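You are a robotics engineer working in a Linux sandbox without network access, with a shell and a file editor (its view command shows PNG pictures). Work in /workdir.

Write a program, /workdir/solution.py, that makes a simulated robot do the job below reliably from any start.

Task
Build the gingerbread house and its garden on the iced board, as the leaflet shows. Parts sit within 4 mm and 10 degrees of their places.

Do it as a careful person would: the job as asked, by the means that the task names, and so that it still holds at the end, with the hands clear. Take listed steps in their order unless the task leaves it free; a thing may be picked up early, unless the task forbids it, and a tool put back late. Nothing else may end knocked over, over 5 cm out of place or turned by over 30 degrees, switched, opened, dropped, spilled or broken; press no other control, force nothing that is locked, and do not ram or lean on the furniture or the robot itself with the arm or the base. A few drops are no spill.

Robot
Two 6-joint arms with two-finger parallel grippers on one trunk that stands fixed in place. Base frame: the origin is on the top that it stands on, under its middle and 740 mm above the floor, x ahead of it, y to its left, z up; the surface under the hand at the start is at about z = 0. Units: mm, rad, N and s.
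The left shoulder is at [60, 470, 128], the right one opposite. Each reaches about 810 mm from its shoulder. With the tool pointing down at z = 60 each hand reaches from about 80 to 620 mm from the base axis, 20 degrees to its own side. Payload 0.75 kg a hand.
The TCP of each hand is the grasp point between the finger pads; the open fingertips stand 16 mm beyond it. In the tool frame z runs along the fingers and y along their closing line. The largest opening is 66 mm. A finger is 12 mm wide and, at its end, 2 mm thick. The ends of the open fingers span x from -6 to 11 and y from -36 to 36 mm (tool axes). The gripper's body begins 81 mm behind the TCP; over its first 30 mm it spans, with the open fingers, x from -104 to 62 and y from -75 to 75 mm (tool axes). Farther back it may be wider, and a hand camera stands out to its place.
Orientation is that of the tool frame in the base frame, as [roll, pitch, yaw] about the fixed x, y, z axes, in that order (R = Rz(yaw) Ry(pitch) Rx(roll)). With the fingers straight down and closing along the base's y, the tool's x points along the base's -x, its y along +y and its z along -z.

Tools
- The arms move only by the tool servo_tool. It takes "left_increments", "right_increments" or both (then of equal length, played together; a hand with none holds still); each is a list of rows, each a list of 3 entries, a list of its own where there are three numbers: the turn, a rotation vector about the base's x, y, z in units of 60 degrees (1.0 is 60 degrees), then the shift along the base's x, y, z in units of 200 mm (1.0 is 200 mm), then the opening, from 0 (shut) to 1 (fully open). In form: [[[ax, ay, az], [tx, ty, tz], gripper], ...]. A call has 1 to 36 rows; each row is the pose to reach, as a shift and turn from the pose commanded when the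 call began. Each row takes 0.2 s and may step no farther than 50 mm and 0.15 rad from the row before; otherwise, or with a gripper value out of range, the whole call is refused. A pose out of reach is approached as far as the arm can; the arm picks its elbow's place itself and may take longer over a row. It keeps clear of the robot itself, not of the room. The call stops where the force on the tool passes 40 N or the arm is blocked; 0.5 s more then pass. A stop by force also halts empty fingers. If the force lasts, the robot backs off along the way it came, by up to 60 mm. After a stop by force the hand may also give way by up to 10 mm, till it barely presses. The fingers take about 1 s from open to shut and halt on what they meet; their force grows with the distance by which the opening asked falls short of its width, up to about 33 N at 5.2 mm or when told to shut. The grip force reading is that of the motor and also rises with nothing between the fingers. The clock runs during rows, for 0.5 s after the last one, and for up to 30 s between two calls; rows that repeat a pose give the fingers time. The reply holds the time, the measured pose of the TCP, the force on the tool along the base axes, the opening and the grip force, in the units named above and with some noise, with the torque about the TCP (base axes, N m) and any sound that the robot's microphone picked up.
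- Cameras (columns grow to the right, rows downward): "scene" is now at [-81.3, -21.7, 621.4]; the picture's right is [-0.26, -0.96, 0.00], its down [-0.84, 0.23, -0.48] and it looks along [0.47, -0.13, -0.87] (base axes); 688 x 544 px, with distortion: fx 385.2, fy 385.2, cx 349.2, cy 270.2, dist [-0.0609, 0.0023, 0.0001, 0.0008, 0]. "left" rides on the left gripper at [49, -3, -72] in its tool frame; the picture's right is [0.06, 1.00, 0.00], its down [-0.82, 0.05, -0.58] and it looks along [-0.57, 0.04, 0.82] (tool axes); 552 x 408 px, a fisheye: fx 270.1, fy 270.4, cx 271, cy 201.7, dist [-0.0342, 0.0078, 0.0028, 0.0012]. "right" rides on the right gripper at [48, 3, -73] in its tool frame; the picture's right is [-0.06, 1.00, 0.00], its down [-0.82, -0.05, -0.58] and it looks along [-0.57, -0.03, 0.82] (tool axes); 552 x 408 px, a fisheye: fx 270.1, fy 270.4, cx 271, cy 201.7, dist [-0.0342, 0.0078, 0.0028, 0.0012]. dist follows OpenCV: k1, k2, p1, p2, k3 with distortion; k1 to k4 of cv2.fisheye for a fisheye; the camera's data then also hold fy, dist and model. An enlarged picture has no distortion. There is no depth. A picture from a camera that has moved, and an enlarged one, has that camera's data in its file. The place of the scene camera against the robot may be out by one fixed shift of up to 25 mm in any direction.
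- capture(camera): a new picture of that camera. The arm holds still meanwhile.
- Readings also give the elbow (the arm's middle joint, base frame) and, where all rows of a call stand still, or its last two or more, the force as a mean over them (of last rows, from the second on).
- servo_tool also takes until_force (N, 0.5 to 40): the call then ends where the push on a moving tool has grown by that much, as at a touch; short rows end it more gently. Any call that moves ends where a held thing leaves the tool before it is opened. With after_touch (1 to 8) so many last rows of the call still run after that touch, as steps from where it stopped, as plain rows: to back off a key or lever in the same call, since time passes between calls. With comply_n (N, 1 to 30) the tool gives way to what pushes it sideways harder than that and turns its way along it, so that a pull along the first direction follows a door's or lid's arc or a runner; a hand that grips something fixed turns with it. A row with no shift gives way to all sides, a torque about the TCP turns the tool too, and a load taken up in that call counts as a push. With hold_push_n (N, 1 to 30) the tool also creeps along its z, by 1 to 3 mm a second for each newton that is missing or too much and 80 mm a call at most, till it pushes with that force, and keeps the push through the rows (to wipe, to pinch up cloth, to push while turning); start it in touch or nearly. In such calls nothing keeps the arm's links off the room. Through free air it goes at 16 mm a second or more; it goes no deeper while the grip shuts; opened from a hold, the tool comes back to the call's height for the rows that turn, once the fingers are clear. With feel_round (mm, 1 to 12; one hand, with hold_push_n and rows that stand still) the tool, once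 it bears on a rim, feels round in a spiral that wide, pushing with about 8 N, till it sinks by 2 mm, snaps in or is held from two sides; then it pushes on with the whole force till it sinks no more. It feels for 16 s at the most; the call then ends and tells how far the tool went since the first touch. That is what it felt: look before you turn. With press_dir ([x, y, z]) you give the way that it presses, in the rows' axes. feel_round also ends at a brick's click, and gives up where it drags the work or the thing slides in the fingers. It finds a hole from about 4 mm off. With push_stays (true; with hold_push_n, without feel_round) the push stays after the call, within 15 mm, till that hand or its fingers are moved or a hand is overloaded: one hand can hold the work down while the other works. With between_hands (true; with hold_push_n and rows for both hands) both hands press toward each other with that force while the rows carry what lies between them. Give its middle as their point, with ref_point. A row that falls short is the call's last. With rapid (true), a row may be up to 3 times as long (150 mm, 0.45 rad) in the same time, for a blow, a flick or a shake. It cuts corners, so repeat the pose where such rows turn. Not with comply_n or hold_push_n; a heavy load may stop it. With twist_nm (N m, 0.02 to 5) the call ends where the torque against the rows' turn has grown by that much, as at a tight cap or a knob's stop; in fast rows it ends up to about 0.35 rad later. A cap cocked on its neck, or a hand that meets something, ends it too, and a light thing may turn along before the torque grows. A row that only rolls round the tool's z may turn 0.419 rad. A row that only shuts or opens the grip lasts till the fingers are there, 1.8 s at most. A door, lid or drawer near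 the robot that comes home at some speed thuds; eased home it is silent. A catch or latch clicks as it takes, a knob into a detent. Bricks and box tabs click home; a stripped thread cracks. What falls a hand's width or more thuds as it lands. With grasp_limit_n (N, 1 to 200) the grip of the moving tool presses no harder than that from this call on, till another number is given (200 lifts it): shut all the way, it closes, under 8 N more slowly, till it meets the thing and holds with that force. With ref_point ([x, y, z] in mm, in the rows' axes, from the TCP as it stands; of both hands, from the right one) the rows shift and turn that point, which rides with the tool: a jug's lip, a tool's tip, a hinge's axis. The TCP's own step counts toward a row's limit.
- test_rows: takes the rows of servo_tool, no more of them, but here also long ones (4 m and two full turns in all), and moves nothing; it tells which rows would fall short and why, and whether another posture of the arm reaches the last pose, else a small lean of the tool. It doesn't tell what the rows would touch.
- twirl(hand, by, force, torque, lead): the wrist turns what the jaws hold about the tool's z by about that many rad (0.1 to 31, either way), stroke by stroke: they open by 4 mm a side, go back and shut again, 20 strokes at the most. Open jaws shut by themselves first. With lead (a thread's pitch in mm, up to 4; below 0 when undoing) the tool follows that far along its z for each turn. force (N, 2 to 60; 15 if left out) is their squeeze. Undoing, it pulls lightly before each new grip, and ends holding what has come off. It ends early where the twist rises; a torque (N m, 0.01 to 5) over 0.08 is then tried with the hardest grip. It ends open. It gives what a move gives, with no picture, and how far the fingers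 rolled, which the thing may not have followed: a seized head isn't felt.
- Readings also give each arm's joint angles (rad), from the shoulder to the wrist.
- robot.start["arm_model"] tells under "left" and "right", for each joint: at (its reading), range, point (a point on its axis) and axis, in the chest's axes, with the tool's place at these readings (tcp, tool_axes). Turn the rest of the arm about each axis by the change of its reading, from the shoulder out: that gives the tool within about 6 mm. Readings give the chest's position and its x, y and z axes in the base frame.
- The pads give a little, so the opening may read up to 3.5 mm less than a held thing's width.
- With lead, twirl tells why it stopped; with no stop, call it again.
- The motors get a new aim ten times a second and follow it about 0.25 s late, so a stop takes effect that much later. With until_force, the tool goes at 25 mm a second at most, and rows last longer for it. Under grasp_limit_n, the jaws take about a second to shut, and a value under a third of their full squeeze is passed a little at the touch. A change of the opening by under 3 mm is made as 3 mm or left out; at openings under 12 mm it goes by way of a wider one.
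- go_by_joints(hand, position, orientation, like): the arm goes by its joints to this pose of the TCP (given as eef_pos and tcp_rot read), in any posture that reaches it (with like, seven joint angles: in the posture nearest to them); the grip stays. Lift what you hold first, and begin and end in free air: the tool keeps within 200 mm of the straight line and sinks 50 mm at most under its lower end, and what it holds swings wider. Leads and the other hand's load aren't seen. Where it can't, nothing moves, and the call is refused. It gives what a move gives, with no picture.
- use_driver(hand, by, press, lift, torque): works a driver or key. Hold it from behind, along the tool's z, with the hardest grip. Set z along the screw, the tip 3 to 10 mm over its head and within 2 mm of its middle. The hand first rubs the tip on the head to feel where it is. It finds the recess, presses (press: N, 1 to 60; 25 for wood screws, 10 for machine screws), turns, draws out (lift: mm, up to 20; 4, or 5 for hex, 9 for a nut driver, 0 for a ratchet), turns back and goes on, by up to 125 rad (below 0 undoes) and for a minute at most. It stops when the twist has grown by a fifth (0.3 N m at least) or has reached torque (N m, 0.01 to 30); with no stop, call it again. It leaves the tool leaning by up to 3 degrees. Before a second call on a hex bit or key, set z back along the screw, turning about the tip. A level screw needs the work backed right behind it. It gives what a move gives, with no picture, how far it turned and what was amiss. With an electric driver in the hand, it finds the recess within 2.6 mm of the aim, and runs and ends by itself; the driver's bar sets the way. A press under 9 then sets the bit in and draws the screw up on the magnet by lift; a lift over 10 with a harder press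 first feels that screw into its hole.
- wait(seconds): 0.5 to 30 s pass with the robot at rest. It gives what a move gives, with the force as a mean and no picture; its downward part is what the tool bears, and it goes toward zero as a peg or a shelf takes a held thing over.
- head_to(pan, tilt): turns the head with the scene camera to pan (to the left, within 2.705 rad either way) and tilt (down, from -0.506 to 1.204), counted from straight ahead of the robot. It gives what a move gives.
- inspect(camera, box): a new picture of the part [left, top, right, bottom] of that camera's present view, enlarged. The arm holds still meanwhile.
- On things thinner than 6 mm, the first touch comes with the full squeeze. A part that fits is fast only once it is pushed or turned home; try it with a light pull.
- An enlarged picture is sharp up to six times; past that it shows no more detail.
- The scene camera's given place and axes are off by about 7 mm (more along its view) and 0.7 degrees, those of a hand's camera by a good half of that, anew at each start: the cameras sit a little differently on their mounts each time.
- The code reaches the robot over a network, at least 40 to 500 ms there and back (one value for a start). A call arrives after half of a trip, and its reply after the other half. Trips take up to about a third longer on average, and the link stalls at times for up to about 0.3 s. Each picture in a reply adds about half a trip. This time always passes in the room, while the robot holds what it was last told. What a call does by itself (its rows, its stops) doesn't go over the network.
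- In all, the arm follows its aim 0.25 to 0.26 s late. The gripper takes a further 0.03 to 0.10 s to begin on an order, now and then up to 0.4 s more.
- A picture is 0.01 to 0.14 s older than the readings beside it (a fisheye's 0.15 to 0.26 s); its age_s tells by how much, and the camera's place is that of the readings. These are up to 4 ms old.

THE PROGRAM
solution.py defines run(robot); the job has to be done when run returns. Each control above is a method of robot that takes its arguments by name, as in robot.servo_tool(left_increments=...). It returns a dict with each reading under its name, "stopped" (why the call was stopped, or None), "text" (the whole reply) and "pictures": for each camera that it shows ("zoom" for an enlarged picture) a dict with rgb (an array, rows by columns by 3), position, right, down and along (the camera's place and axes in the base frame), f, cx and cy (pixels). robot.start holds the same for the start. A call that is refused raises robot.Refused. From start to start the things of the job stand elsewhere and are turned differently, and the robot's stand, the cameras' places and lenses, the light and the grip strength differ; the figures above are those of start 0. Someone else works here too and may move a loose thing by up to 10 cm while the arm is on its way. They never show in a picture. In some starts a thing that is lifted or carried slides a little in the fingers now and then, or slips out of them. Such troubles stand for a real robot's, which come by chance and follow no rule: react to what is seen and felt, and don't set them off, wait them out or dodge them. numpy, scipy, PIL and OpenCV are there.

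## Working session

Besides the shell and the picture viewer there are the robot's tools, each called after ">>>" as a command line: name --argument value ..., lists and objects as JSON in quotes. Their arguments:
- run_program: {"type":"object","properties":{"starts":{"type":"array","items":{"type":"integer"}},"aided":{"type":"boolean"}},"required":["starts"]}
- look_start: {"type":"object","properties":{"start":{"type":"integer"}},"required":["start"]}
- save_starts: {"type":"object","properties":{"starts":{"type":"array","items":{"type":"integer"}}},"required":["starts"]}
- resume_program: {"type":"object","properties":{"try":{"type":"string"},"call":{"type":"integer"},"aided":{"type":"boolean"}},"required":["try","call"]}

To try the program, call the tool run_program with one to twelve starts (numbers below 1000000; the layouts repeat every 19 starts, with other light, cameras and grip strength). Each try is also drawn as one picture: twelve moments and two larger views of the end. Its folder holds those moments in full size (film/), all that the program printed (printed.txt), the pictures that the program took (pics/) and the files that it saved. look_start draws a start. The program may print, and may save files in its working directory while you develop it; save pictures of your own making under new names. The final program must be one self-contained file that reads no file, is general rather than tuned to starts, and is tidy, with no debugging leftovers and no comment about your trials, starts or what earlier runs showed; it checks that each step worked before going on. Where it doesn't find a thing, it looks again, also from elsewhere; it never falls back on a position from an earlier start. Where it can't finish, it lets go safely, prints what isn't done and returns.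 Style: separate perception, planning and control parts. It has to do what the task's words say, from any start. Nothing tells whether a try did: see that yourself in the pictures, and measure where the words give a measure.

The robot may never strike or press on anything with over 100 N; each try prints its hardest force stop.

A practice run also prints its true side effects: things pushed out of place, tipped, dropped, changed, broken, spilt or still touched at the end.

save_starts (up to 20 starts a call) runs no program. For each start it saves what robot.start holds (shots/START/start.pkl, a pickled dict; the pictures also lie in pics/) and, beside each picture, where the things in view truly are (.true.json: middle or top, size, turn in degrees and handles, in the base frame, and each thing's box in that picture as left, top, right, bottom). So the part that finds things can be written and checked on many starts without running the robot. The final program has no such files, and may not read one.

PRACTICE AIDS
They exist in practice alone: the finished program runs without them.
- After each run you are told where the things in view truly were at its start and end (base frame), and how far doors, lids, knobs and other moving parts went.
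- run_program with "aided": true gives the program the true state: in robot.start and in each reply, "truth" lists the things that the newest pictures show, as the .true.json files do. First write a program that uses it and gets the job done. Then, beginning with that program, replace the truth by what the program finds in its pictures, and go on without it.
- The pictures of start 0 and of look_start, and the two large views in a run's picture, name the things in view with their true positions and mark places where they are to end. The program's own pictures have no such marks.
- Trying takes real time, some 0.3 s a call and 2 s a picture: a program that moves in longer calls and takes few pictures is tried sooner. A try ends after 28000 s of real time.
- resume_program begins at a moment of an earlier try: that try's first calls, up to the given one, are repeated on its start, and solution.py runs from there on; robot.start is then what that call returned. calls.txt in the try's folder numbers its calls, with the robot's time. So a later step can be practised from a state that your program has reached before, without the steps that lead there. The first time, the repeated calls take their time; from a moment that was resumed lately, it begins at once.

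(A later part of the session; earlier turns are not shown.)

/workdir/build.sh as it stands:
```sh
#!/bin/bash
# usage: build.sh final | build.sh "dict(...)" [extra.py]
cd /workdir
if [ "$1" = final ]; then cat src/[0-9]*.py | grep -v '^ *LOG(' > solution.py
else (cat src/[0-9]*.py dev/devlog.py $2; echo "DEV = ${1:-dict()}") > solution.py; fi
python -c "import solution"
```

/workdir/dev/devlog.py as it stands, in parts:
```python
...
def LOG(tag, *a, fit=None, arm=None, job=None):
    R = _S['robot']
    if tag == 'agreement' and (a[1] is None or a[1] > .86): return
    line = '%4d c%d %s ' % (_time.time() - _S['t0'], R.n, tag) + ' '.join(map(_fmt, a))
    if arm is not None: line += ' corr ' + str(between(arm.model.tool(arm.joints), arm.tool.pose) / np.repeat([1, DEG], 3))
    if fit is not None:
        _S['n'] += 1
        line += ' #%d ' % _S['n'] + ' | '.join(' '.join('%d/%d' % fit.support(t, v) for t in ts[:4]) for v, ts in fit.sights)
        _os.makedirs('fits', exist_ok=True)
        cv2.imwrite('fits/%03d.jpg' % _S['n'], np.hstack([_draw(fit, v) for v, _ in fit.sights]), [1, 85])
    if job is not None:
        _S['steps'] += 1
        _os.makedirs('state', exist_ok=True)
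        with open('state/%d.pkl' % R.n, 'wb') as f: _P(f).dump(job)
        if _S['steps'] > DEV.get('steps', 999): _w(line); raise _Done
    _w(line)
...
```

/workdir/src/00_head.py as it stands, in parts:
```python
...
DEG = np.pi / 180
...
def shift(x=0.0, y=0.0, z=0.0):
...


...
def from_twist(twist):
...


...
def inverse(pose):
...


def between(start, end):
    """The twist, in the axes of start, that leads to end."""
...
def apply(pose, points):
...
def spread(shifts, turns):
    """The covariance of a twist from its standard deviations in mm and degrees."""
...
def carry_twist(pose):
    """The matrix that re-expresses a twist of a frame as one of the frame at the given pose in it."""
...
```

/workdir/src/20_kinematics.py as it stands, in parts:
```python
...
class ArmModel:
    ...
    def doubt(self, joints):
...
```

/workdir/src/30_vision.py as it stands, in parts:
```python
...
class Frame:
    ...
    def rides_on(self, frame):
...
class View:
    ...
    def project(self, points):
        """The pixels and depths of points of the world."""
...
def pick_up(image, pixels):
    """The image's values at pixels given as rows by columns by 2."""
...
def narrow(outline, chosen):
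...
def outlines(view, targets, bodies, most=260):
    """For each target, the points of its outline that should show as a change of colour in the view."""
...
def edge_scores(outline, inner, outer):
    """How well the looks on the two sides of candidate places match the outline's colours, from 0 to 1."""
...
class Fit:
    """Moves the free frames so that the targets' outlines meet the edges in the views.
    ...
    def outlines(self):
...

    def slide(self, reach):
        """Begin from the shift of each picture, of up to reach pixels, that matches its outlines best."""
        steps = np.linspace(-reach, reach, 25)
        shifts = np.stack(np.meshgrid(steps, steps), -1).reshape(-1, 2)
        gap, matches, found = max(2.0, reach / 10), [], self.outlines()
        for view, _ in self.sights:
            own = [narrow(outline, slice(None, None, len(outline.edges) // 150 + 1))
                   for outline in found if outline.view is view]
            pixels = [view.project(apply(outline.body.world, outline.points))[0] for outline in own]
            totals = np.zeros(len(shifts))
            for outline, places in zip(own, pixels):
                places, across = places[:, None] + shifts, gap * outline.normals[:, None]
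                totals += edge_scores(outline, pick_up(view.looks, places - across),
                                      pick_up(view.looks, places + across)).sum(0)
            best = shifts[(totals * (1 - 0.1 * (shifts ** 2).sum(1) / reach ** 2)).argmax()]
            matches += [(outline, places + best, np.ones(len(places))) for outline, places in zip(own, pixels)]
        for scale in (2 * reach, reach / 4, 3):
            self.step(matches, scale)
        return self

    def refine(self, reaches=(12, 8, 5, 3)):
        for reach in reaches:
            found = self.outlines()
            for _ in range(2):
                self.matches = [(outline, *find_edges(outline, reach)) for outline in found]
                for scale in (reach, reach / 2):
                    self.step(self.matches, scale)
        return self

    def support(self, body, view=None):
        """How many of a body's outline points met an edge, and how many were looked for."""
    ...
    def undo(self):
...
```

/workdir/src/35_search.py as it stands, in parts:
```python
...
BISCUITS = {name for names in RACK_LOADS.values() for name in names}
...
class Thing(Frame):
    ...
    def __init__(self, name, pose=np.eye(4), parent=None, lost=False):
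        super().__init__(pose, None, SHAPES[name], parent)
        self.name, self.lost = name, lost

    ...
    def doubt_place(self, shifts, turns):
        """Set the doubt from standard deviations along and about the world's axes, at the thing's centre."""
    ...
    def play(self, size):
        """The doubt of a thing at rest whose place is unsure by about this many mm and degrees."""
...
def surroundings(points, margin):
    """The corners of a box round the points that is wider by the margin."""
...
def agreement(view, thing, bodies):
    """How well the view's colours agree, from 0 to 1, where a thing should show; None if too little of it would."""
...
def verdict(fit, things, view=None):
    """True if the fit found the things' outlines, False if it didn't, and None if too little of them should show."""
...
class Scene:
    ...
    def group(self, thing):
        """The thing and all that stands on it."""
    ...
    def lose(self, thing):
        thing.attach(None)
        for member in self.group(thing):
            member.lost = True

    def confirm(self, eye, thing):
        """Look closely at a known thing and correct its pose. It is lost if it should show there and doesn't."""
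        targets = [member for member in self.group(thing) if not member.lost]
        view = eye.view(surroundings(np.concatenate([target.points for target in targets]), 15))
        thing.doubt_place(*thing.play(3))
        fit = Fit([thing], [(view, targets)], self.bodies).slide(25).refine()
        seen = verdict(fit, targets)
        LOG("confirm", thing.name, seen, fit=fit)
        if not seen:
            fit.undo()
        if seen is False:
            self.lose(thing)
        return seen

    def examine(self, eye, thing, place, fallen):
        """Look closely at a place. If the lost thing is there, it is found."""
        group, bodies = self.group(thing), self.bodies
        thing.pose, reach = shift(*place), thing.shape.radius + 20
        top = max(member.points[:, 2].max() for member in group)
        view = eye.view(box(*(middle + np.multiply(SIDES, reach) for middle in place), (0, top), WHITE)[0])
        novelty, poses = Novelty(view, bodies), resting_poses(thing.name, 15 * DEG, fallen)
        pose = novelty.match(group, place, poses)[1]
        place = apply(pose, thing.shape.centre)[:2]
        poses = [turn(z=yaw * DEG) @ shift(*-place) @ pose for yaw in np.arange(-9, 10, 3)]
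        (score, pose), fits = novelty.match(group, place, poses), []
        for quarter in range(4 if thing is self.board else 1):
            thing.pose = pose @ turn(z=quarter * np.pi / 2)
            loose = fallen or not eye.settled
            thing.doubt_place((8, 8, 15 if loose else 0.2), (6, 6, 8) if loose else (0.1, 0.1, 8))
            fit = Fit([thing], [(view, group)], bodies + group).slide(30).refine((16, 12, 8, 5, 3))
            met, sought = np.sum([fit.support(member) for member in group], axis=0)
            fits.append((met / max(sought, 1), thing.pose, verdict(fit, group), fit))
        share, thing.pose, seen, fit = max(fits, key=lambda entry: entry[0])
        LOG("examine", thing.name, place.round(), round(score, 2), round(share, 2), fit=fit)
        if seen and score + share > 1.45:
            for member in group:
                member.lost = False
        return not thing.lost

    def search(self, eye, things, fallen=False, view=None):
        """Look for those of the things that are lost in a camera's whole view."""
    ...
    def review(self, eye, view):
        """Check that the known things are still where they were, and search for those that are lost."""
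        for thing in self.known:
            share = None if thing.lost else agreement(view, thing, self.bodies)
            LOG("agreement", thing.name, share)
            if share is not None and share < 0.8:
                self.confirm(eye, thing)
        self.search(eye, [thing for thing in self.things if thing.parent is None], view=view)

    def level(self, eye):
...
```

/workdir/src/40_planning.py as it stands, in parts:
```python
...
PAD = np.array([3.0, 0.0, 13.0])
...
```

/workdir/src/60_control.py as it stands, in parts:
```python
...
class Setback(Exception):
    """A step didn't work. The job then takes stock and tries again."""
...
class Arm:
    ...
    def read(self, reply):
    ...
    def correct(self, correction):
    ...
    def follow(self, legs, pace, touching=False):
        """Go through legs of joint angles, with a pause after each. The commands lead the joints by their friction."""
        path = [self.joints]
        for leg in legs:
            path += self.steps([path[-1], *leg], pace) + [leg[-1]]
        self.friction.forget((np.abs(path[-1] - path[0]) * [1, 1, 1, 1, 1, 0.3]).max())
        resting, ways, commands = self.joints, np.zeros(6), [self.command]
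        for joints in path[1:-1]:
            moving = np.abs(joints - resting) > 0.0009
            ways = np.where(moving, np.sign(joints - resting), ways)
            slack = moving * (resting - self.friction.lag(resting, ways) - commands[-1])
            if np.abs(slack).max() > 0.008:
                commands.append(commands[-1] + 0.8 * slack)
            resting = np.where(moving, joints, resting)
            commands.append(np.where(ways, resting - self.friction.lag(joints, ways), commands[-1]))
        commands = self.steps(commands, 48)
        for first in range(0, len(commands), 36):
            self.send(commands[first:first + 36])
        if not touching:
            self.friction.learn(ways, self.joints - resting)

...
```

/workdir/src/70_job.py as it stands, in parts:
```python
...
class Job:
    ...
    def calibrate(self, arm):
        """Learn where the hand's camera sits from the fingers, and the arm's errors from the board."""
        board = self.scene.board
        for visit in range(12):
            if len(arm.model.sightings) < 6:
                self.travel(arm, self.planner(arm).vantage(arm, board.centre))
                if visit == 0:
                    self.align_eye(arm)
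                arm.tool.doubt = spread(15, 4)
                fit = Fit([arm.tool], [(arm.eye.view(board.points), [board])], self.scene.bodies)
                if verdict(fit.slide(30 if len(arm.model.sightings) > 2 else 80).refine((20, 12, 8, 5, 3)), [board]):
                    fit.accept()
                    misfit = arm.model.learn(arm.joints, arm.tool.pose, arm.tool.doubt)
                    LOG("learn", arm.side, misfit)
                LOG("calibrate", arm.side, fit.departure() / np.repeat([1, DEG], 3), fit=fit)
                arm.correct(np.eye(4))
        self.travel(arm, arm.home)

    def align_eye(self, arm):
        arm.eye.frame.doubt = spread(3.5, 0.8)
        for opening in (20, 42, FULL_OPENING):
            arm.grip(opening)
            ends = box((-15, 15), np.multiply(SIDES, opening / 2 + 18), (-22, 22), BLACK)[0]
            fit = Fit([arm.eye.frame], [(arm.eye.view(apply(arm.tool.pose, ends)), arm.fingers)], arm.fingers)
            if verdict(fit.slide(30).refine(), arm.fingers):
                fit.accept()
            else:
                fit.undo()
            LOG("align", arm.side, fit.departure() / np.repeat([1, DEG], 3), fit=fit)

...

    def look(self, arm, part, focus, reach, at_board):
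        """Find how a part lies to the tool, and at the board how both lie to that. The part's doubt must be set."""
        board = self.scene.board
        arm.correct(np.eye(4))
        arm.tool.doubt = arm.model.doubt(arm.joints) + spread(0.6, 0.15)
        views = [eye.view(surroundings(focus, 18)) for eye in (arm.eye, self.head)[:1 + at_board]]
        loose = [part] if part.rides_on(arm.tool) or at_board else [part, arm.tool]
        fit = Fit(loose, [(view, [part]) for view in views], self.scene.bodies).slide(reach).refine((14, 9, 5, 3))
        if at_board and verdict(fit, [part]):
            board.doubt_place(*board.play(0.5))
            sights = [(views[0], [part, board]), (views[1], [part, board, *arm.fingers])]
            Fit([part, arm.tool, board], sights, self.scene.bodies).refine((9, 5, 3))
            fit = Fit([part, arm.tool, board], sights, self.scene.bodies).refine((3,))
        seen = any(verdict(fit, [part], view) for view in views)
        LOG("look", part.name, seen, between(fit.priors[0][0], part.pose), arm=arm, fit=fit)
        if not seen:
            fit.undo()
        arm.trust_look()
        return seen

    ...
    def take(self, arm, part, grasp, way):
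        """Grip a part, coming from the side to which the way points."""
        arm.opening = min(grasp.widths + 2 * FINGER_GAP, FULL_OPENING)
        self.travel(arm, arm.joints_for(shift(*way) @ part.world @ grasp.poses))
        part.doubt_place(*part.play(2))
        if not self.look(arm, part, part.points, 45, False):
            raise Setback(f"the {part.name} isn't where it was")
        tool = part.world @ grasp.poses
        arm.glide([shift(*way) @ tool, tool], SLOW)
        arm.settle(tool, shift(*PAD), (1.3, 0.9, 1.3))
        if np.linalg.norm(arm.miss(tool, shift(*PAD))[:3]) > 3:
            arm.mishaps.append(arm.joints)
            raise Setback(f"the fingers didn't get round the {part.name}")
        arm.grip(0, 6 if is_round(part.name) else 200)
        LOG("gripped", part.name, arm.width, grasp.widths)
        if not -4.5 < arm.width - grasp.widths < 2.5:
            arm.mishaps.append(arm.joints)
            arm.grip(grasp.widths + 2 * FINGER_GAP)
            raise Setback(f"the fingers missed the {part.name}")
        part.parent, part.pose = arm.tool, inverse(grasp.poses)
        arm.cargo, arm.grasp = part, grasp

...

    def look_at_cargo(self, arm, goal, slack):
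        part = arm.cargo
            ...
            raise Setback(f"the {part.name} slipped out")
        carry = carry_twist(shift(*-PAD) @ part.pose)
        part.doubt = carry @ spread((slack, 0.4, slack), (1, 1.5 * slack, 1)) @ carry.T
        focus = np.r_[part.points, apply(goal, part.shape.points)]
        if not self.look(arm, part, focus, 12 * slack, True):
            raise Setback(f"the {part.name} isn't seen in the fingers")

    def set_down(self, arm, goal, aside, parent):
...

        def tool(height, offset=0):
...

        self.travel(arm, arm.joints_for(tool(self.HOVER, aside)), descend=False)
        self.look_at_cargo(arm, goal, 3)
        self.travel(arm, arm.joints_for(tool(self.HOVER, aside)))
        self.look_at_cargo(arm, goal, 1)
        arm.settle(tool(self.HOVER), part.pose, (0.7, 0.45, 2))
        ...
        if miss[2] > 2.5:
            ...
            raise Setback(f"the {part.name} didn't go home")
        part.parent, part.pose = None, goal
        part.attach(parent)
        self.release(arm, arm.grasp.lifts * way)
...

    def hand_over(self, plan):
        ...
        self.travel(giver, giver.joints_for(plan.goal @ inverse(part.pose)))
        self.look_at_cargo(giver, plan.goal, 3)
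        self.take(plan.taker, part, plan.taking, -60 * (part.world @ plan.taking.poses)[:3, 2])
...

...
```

View /workdir/v/a.png

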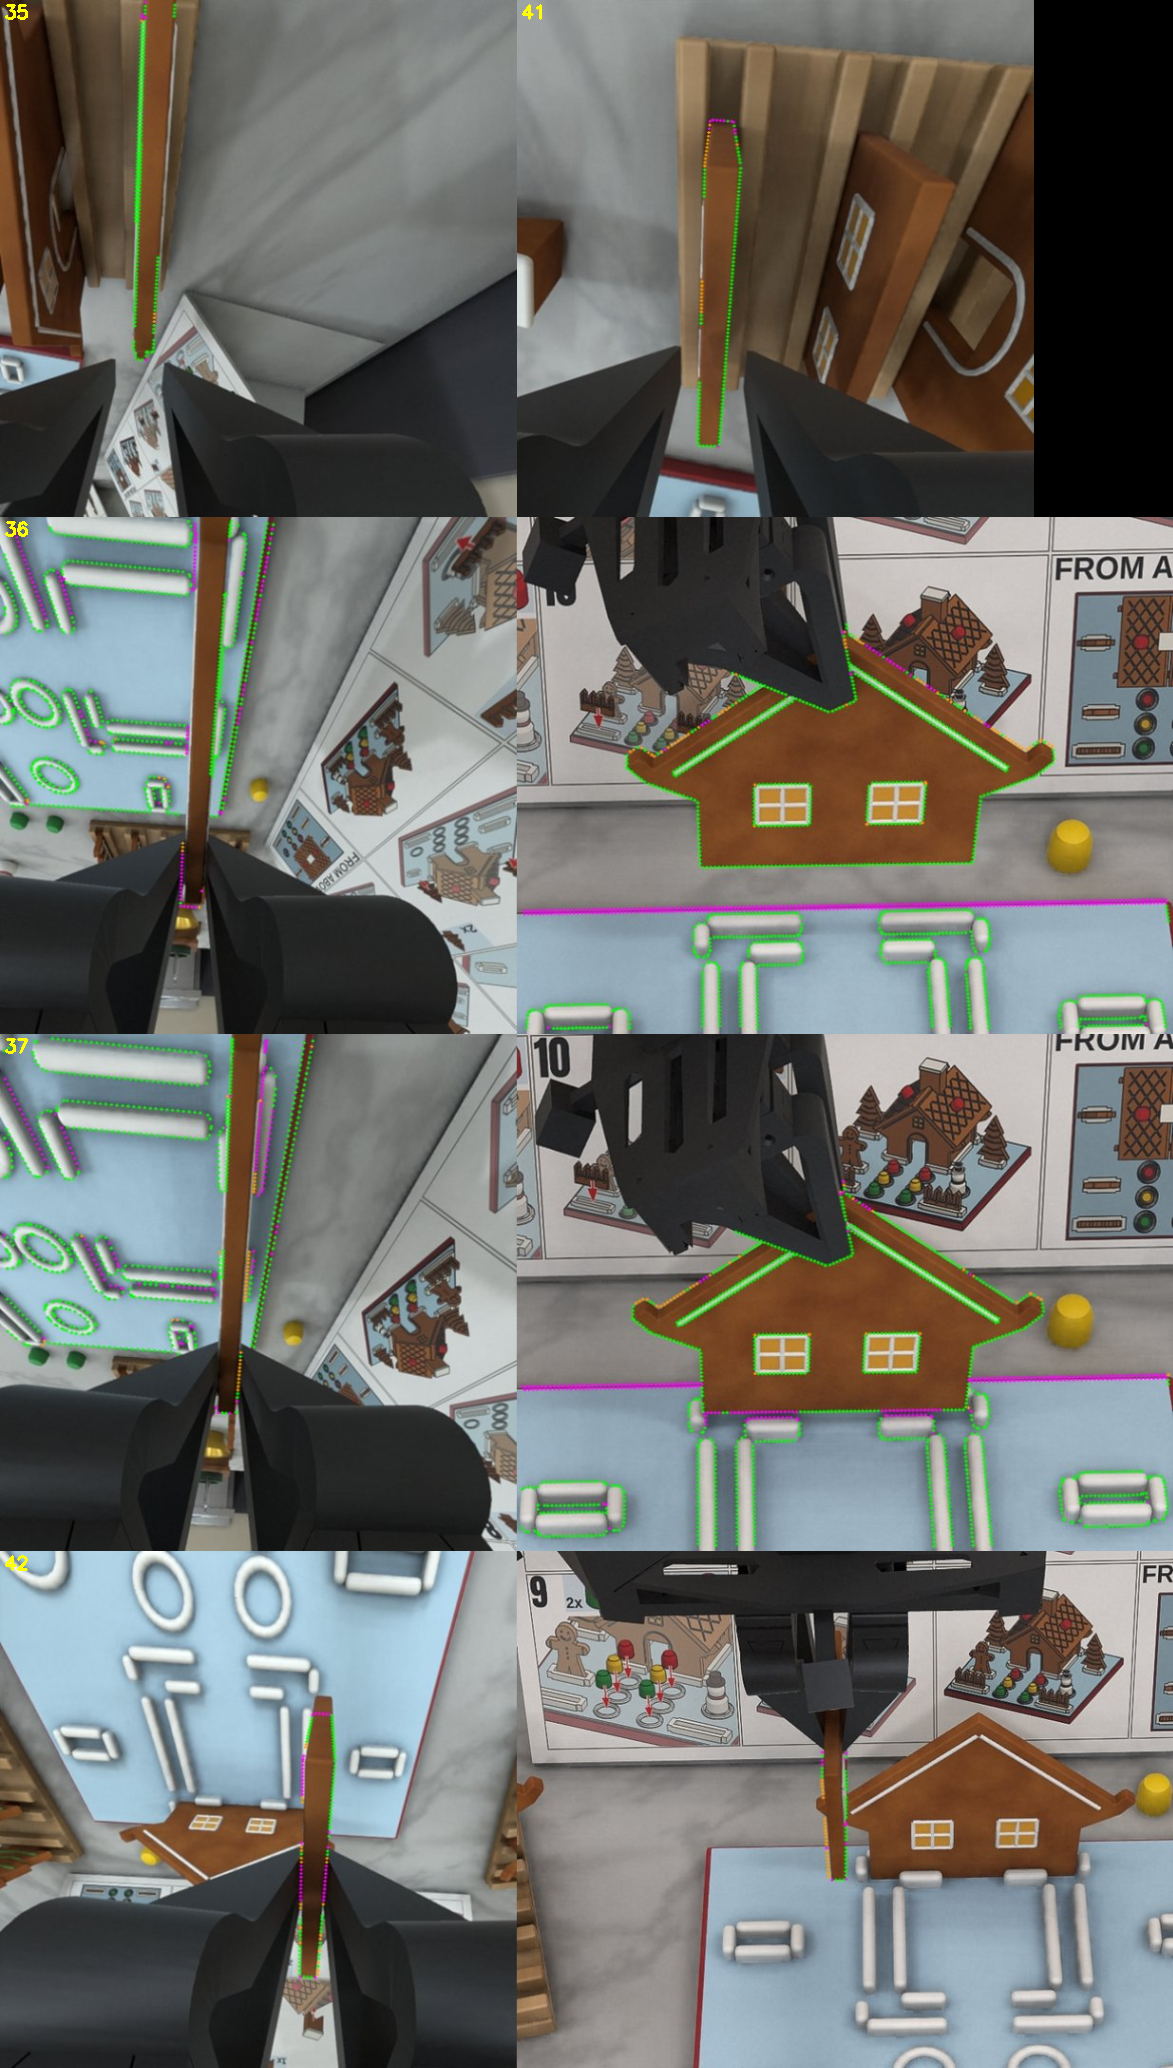

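```bash
cd /workdir && python - <<'E'
s=open('src/30_vision.py').read()
old=s[s.index("    def slide(self, reach):"):s.index("    def refine(self")]
new='''    def scan(self, pivot, spans):
        """Move the first free frame to the best match on a grid of twists of the pivot, within three given spans."""
        frame, axes = self.free[0], np.flatnonzero(spans)
        shares = np.stack(np.meshgrid(*(np.linspace(-1, 1, count) for count in (19, 19, 11)), indexing="ij"), -1)
        twists = shares @ (np.eye(6) * spans * np.repeat([1, DEG], 3))[axes]
        turns = Rotation.from_rotvec(twists[..., 3:].reshape(-1, 3)).as_matrix().reshape(*shares.shape, 3)
        totals = np.zeros(shares.shape[:3])
        for outline in self.outlines():
            stride = len(outline.edges) // 130 + 1
            outline, view = narrow(outline, slice(None, None, stride)), outline.view
            points = apply(inverse(pivot) @ outline.body.world, outline.points) @ turns.swapaxes(-1, -2)
            pixels = view.project(apply(pivot, points + twists[..., None, :3]))[0]
            gap = max(np.abs((np.diff(pixels, axis=axis) * outline.normals).sum(-1)).mean() for axis in range(3))
            pixels, across = pixels.reshape(totals.size, -1, 2).swapaxes(0, 1), max(gap, 2) * outline.normals[:, None]
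            scores = edge_scores(outline, pick_up(view.looks, pixels - across), pick_up(view.looks, pixels + across))
            totals += stride * scores.sum(0).reshape(totals.shape)
        best = twists.reshape(-1, 6)[(totals * (1 - 0.05 * (shares ** 2).sum(-1))).argmax()]
        motion = pivot @ from_twist(best) @ inverse(pivot)
        motion = inverse(motion) if self.sights[0][0].camera.rides_on(frame) else motion
        frame.pose = frame.pose @ inverse(frame.world) @ motion @ frame.world
        return self

    def seek(self, pivot, spans):
        """Fit from where the frames are and from the best of a scan; the scan's result has to be clearly better."""
        results = []
        for lead in (0, 1):
            self.undo()
            (self.scan(pivot, spans) if lead else self).refine()
            met = sum(self.support(target, view)[0] for view, targets in self.sights for target in targets)
            results.append((met - lead * (4 + 0.03 * met), [frame.pose for frame in self.free], self.weight, self.matches))
        _, poses, self.weight, self.matches = max(results, key=lambda result: result[0])
        for frame, pose in zip(self.free, poses):
            frame.pose = pose
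        return self

'''
s=s.replace(old,new)
open('src/30_vision.py','w').write(s)

s=open('src/35_search.py').read()
s=s.replace("fit = Fit([thing], [(view, targets)], self.bodies).slide(25).refine()","fit = Fit([thing], [(view, targets)], self.bodies).seek(shift(*thing.centre), (9, 9, 0, 0, 0, 10))")
s=s.replace("fit = Fit([thing], [(view, group)], bodies + group).slide(30).refine((16, 12, 8, 5, 3))","fit = Fit([thing], [(view, group)], bodies + group).scan(shift(*thing.centre), (12, 12, 0, 0, 0, 6)).refine()")
s=s.replace("self.name, self.lost = name, lost","self.name, self.lost, self.showing = name, lost, None")
old=s[s.index("        for thing in self.known:\n            share"):s.index("        self.search(eye, [thing for thing in self.things if thing.parent is None]")]
new='''        for thing in self.known:
            share = None if thing.lost else agreement(view, thing, self.bodies)
            if share is not None and share < (0.65 if thing.showing is None else thing.showing - 0.05):
                LOG("agreement", thing.name, share, thing.showing)
                self.confirm(eye, thing)
            thing.showing = share
'''
s=s.replace(old,new)
s=s.replace("        for member in self.group(thing):\n            member.lost = True","        for member in self.group(thing):\n            member.lost, member.showing = True, None")
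open('src/35_search.py','w').write(s)

s=open('src/70_job.py').read()
s=s.replace("if verdict(fit.slide(30 if len(arm.model.sightings) > 2 else 80).refine((20, 12, 8, 5, 3)), [board]):","spans = np.array([0, 0, 0, 9, 9, 6]) / (1 + len(arm.model.sightings) / 2)\n                if verdict(fit.scan(arm.eye.frame.world, spans).refine((20, 12, 8, 5, 3)), [board]):")
s=s.replace("if verdict(fit.slide(30).refine(), arm.fingers):","if verdict(fit.seek(arm.eye.frame.world, (9, 9, 8, 0, 0, 0)), arm.fingers):")
old=s[s.index("    def look(self, arm"):s.index("        if at_board and verdict")]
new='''    def look(self, arm, part, focus, at_board):
        """Find how a part lies to the tool, and at the board how both lie to that."""
        board, held = self.scene.board, part.rides_on(arm.tool)
        arm.correct(np.eye(4))
        arm.tool.doubt = arm.model.doubt(arm.joints) + spread(0.6, 0.15)
        views = [eye.view(surroundings(focus, 18)) for eye in (arm.eye, self.head)[:1 + at_board]]
        if held:
            pivot, spans, carry = arm.tool.pose @ shift(*PAD), (9, 0, 9, 0, 12, 0), carry_twist(shift(*-PAD) @ part.pose)
            part.doubt = carry @ spread((2, 0.4, 2), (1, 3, 1 if part.name in BISCUITS else 3)) @ carry.T
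        else:
            pivot, spans = shift(*part.centre), (10, 10, 0, 0, 0, 8)
            part.doubt_place(*part.play(2))
        free = [part] if held or at_board else [part, arm.tool]
        fit = Fit(free, [(view, [part]) for view in views], self.scene.bodies).seek(pivot, spans)
        LOG("  first", between(fit.priors[0][0], part.pose) / np.repeat([1, DEG], 3))
'''
s=s.replace(old,new)
s=s.replace('''            Fit([part, arm.tool, board], sights, self.scene.bodies).refine((9, 5, 3))
            fit = Fit([part, arm.tool, board], sights, self.scene.bodies).refine((3,))
''','''            fit = Fit([part, arm.tool, board], sights, self.scene.bodies).refine((9, 5, 3))
''')
s=s.replace("between(fit.priors[0][0], part.pose), arm=arm","between(fit.priors[0][0], part.pose) / np.repeat([1, DEG], 3), arm=arm")
s=s.replace('''        part.doubt_place(*part.play(2))
        if not self.look(arm, part, part.points, 45, False):''','''        if not self.look(arm, part, part.points, False):''')
s=s.replace('''        part.doubt_place(*part.play(2))
        if not self.look(arm, part, part.points, 30, True):''','''        if not self.look(arm, part, part.points, True):''')
old=s[s.index("        carry = carry_twist(shift(*-PAD) @ part.pose)\n        part.doubt"):s.index("            raise Setback(f\"the {part.name} isn't seen in the")]
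s=s.replace(old,"        if not self.look(arm, part, np.r_[part.points, apply(goal, part.shape.points)], True):\n")
s=s.replace("def look_at_cargo(self, arm, goal, slack):","def look_at_cargo(self, arm, goal):").replace("(arm, goal, 3)","(arm, goal)").replace("(arm, goal, 1)","(arm, goal)").replace("plan.goal, 3)","plan.goal)")
s=s.replace("        part.parent, part.pose = None, goal\n","        part.parent, part.pose, part.showing = None, goal, None\n")
open('src/70_job.py','w').write(s)
s=open('src/60_control.py').read()
s=s.replace("        if not touching:\n            self.friction.learn","        LOG(\"move\", self.side, path[0], commands[0], path[-1], ways, self.command, self.joints, touching)\n        if not touching:\n            self.friction.learn")
open('src/60_control.py','w').write(s)
s=open('dev/devlog.py').read()
s=s.replace("    if tag == 'agreement' and (a[1] is None or a[1] > .86): return\n","    if tag == 'move':\n        with open('moves.pkl', 'ab') as f: _pickle.dump((R.n, *a), f)\n        return\n")
open('dev/devlog.py','w').write(s)
E
cd dev; (python t4.py 0 2 4 6 8 10 12 14 16 18 > /tmp/o1.txt 2>&1 & python t4.py 1 3 5 7 9 11 13 15 17 > /tmp/o2.txt 2>&1; wait; cat /tmp/o1.txt /tmp/o2.txt | awk '{ if ($1!="examine" || $NF>0.3) print }' | cut -c1-100); cd ..; ./build.sh "dict(steps=12)"
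```

```text
    examine chimney [99. 32.] 0.92 0.65
0 23s 14 pics; lost [] err [] yaw 0.5 scale 0.9987
    examine chimney [304. 250.] 0.98 0.71
2 20s 14 pics; lost [] err [] yaw 0.4 scale 0.9996
4 22s 14 pics; lost [] err [] yaw 0.7 scale 0.9991
    examine garden rack [ 415. -228.] 0.95 0.75
    examine chimney [475. 361.] 0.97 0.72
6 22s 14 pics; lost [] err [] yaw 0.4 scale 0.9987
8 23s 14 pics; lost [] err [] yaw 0.4 scale 0.9985
10 23s 14 pics; lost [] err [] yaw 0.5 scale 0.9988
12 21s 14 pics; lost [] err [] yaw 0.3 scale 0.9986
14 26s 17 pics; lost ['red gumdrop'] err [('red gumdrop', np.float64(499.4))] yaw 0.5 scale 0.9993
16 21s 14 pics; lost [] err [] yaw 0.5 scale 0.9989
18 17s 17 pics; lost ['chimney'] err [] yaw 0.3 scale 0.9993
1 24s 14 pics; lost [] err [] yaw 0.5 scale 0.9985
3 26s 18 pics; lost ['chimney'] err [] yaw 0.4 scale 0.9991
5 22s 14 pics; lost [] err [] yaw 0.5 scale 0.9989
7 21s 15 pics; lost [] err [] yaw 1.0 scale 0.9988
9 25s 14 pics; lost [] err [] yaw 0.5 scale 0.9998
    examine chimney [499. 309.] 0.96 0.76
11 21s 14 pics; lost [] err [] yaw 0.5 scale 0.9987
    examine chimney [494. 425.] 0.97 0.73
13 22s 14 pics; lost [] err [] yaw 0.5 scale 0.9986
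    examine snowman [ 556. -361.] 0.8 0.89
15 26s 14 pics; lost [] err [] yaw 0.4 scale 0.9988
17 21s 14 pics; lost [] err [] yaw 0.5 scale 0.9987
```

>>> run_program --starts '[4,0,7]' --aided true

```text
start 4: the program crashed; ended at 385 s after 180 calls; force stops 0; side effects: ginger side1 is still touched; picture: runs/013_start4/film.png
truly, at the start (base frame, mm): iced cake board middle [358.0, -37.0, 11.0], turned -89.0 degrees; window gable middle [490.0, 249.0, 62.0], turned -76.0 degrees; door gable middle [449.0, 239.0, 62.0], turned -76.0 degrees; gingerbread wall middle [367.0, 218.0, 40.0], turned -76.0 degrees; gingerbread wall middle [408.0, 229.0, 40.0], turned -76.0 degrees; gingerbread roof middle [128.0, 112.0, 10.0], turned -178.0 degrees; gingerbread roof middle [136.0, 300.0, 10.0], turned 150.0 degrees; gingerbread chimney middle [295.0, 199.0, 20.0], turned -1.0 degrees; gingerbread tree middle [460.0, -235.0, 50.0], turned -90.0 degrees; gingerbread tree middle [502.0, -235.0, 50.0], turned -90.0 degrees; gingerbread man middle [418.0, -235.0, 44.0], turned -90.0 degrees; sugar snowman middle [152.0, -325.0, 24.0], turned 146.0 degrees; gingerbread fence middle [334.0, -235.0, 29.0], turned -90.0 degrees; gingerbread fence middle [376.0, -235.0, 29.0], turned -90.0 degrees; red gumdrop middle [389.0, -391.0, 9.0], turned -17.0 degrees; red gumdrop middle [426.0, -330.0, 9.0], turned 17.0 degrees
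truly, at the end (base frame, mm): iced cake board middle [358.0, -37.0, 11.0], turned -89.0 degrees; window gable middle [450.0, -36.0, 66.0], turned -89.0 degrees; door gable middle [449.0, 239.0, 62.0], turned -76.0 degrees; gingerbread wall middle [401.0, 7.0, 44.0], turned 1.0 degrees; gingerbread wall middle [267.0, 477.0, 237.0], turned -171.0 degrees; gingerbread roof middle [128.0, 112.0, 10.0], turned -178.0 degrees; gingerbread roof middle [136.0, 300.0, 10.0], turned 150.0 degrees; gingerbread chimney middle [295.0, 199.0, 20.0], turned -1.0 degrees; gingerbread tree middle [460.0, -235.0, 50.0], turned -90.0 degrees; gingerbread tree middle [502.0, -235.0, 50.0], turned -90.0 degrees; gingerbread man middle [418.0, -235.0, 44.0], turned -90.0 degrees; sugar snowman middle [152.0, -325.0, 24.0], turned 146.0 degrees; gingerbread fence middle [334.0, -235.0, 29.0], turned -90.0 degrees; gingerbread fence middle [376.0, -235.0, 29.0], turned -90.0 degrees; red gumdrop middle [389.0, -391.0, 9.0], turned -17.0 degrees; red gumdrop middle [426.0, -330.0, 9.0], turned 17.0 degrees
window gable: the window gable didn't go home
right wall: the wall isn't seen in the fingers
right wall: the wall isn't seen in the fingers
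right wall: the wall isn't seen in the fingers
right wall: the wall isn't seen in the fingers
right wall: the wall isn't seen in the fingers
right wall: the wall isn't seen in the fingers
door gable: the wall isn't where it was
door gable: the fingers missed the wall
real 433 s, robot calls 393 s, cpu 41 s
Traceback (most recent call last):
  File "solution.py", line 1943, in run
    else: DEV.get('run', _run)(R)
          ~~~~~~~~~~~~~~~~~~~~^^^
  File "solution.py", line 1871, in run
    missing = job.build()
  File "solution.py", line 1858, in build
    self.fill(seat)
    ~~~~~~~~~^^^^^^
  File "solution.py", line 1834, in fill
    if not self.scene.confirm(self.head, part) and part.lost:
           ~~~~~~~~~~~~~~~~~~^^^^^^^^^^^^^^^^^
  File "solution.py", line 1036, in confirm
    view = eye.view(surroundings(np.concatenate([target.points for target in targets]), 15))
                                 ~~~~~~~~~~~~~~^^^^^^^^^^^^^^^^^^^^^^^^^^^^^^^^^^^^^^^
ValueError: need at least one array to concatenate

start 0: the program ran to its end; ended at 464 s after 241 calls; force stops 0; side effects: ginger front broken; ginger front is still touched; picture: runs/013_start0/film.png
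truly, at the start (base frame, mm): iced cake board middle [342.0, -131.0, 11.0], turned 87.0 degrees; window gable middle [492.0, 106.0, 62.0], turned -94.0 degrees; door gable middle [450.0, 109.0, 62.0], turned -94.0 degrees; gingerbread wall middle [366.0, 115.0, 40.0], turned -94.0 degrees; gingerbread wall middle [408.0, 112.0, 40.0], turned -94.0 degrees; gingerbread roof middle [263.0, 96.0, 10.0], turned -104.0 degrees; gingerbread roof middle [193.0, 260.0, 10.0], turned -89.0 degrees; gingerbread chimney middle [97.0, 31.0, 20.0], turned 159.0 degrees; gingerbread tree middle [432.0, -332.0, 50.0], turned -95.0 degrees; gingerbread tree middle [474.0, -335.0, 50.0], turned -95.0 degrees; gingerbread man middle [390.0, -328.0, 44.0], turned -95.0 degrees; sugar snowman middle [138.0, -251.0, 24.0], turned -139.0 degrees; gingerbread fence middle [307.0, -321.0, 29.0], turned -95.0 degrees; gingerbread fence middle [349.0, -325.0, 29.0], turned -95.0 degrees; red gumdrop middle [212.0, -531.0, 9.0], turned -11.0 degrees; red gumdrop middle [179.0, -83.0, 9.0], turned -99.0 degrees
truly, at the end (base frame, mm): iced cake board middle [342.0, -131.0, 11.0], turned 87.0 degrees; window gable middle [247.0, -128.0, 66.0], turned -92.0 degrees; door gable middle [272.0, 477.0, 232.0], turned 1.0 degrees; gingerbread wall middle [286.0, -171.0, 44.0], turned -3.0 degrees; gingerbread wall middle [316.0, -130.0, 39.0], turned 87.0 degrees; gingerbread roof middle [263.0, 96.0, 10.0], turned -104.0 degrees; gingerbread roof middle [193.0, 260.0, 10.0], turned -89.0 degrees; gingerbread chimney middle [97.0, 31.0, 20.0], turned 159.0 degrees; gingerbread tree middle [432.0, -332.0, 50.0], turned -95.0 degrees; gingerbread tree middle [474.0, -335.0, 50.0], turned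 -95.0 degrees; gingerbread man middle [390.0, -328.0, 44.0], turned -95.0 degrees; sugar snowman middle [138.0, -251.0, 24.0], turned -139.0 degrees; gingerbread fence middle [307.0, -321.0, 29.0], turned -95.0 degrees; gingerbread fence middle [349.0, -325.0, 29.0], turned -95.0 degrees; red gumdrop middle [212.0, -531.0, 9.0], turned -11.0 degrees; red gumdrop middle [179.0, -83.0, 9.0], turned -99.0 degrees
left wall: the wall isn't seen in the fingers
right wall: the wall isn't seen in the fingers
right wall: the wall isn't seen in the fingers
right wall: the wall isn't seen in the fingers
right wall: the wall isn't seen in the fingers
right wall: the wall isn't seen in the fingers
right wall: the wall isn't seen in the fingers
door gable: the door gable didn't go home
door gable: the door gable didn't go home
real 563 s, robot calls 514 s, cpu 50 s

start 7: the program crashed; ended at 336 s after 167 calls; force stops 1, the hardest at 40 N; side effects: ginger side1 is still touched; picture: runs/013_start7/film.png
truly, at the start (base frame, mm): iced cake board middle [369.0, 20.0, 11.0], turned -93.0 degrees; window gable middle [414.0, 292.0, 62.0], turned -73.0 degrees; door gable middle [373.0, 281.0, 62.0], turned -73.0 degrees; gingerbread wall middle [293.0, 257.0, 40.0], turned -73.0 degrees; gingerbread wall middle [333.0, 269.0, 40.0], turned -73.0 degrees; gingerbread roof middle [130.0, 97.0, 10.0], turned -4.0 degrees; gingerbread roof middle [76.0, 247.0, 10.0], turned -31.0 degrees; gingerbread chimney middle [266.0, 457.0, 20.0], turned 19.0 degrees; gingerbread tree middle [406.0, -216.0, 50.0], turned -95.0 degrees; gingerbread tree middle [448.0, -220.0, 50.0], turned -95.0 degrees; gingerbread man middle [364.0, -213.0, 44.0], turned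 -95.0 degrees; sugar snowman middle [114.0, -42.0, 24.0], turned -115.0 degrees; gingerbread fence middle [281.0, -206.0, 29.0], turned -95.0 degrees; gingerbread fence middle [323.0, -209.0, 29.0], turned -95.0 degrees; red gumdrop middle [217.0, -131.0, 9.0], turned 85.0 degrees; red gumdrop middle [331.0, -337.0, 9.0], turned -45.0 degrees
truly, at the end (base frame, mm): iced cake board middle [369.0, 20.0, 11.0], turned -93.0 degrees; window gable middle [462.0, 15.0, 66.0], turned -94.0 degrees; door gable middle [374.0, 281.0, 62.0], turned -73.0 degrees; gingerbread wall middle [419.0, 60.0, 44.0], turned 177.0 degrees; gingerbread wall middle [302.0, -1.0, 284.0], turned -121.0 degrees; gingerbread roof middle [130.0, 97.0, 10.0], turned -4.0 degrees; gingerbread roof middle [76.0, 247.0, 10.0], turned -31.0 degrees; gingerbread chimney middle [266.0, 457.0, 20.0], turned 19.0 degrees; gingerbread tree middle [406.0, -216.0, 50.0], turned -95.0 degrees; gingerbread tree middle [448.0, -220.0, 50.0], turned -95.0 degrees; gingerbread man middle [364.0, -213.0, 44.0], turned -95.0 degrees; sugar snowman middle [114.0, -42.0, 24.0], turned -115.0 degrees; gingerbread fence middle [281.0, -206.0, 29.0], turned -95.0 degrees; gingerbread fence middle [323.0, -209.0, 29.0], turned -95.0 degrees; red gumdrop middle [217.0, -131.0, 9.0], turned 85.0 degrees; red gumdrop middle [331.0, -337.0, 9.0], turned -45.0 degrees
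right wall: the wall isn't seen in the fingers
right wall: the wall isn't seen in the fingers
right wall: the wall isn't seen in the fingers
right wall: the wall isn't seen in the fingers
right wall: the wall isn't seen in the fingers
right wall: the wall isn't seen in the fingers
door gable: the fingers missed the wall
real 383 s, robot calls 348 s, cpu 35 s
Traceback (most recent call last):
  File "solution.py", line 1943, in run
    else: DEV.get('run', _run)(R)
          ~~~~~~~~~~~~~~~~~~~~^^^
  File "solution.py", line 1871, in run
    missing = job.build()
  File "solution.py", line 1861, in build
    self.take_stock()
    ~~~~~~~~~~~~~~~^^
  File "solution.py", line 1684, in take_stock
    self.travel(arm, arm.home)
    ~~~~~~~~~~~^^^^^^^^^^^^^^^
  File "solution.py", line 1709, in travel
    arm.follow(legs[:None if descend else 2], STEADY if arm.cargo else BRISK)
    ~~~~~~~~~~^^^^^^^^^^^^^^^^^^^^^^^^^^^^^^^^^^^^^^^^^^^^^^^^^^^^^^^^^^^^^^^
  File "solution.py", line 1577, in follow
    self.send(commands[first:first + 36])
    ~~~~~~~~~^^^^^^^^^^^^^^^^^^^^^^^^^^^^
  File "solution.py", line 1549, in send
    raise Setback(f"the {self.side} arm was stopped: {reply['stopped'] or 'out of reach'}")
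<run_path>.Setback: the left arm was stopped: stopped in row 12 (left hand): the force on the tool passed its limit at 40 N (the readings are from after the stop) (hand on the other arm); the commanded pose is now the measured one
```

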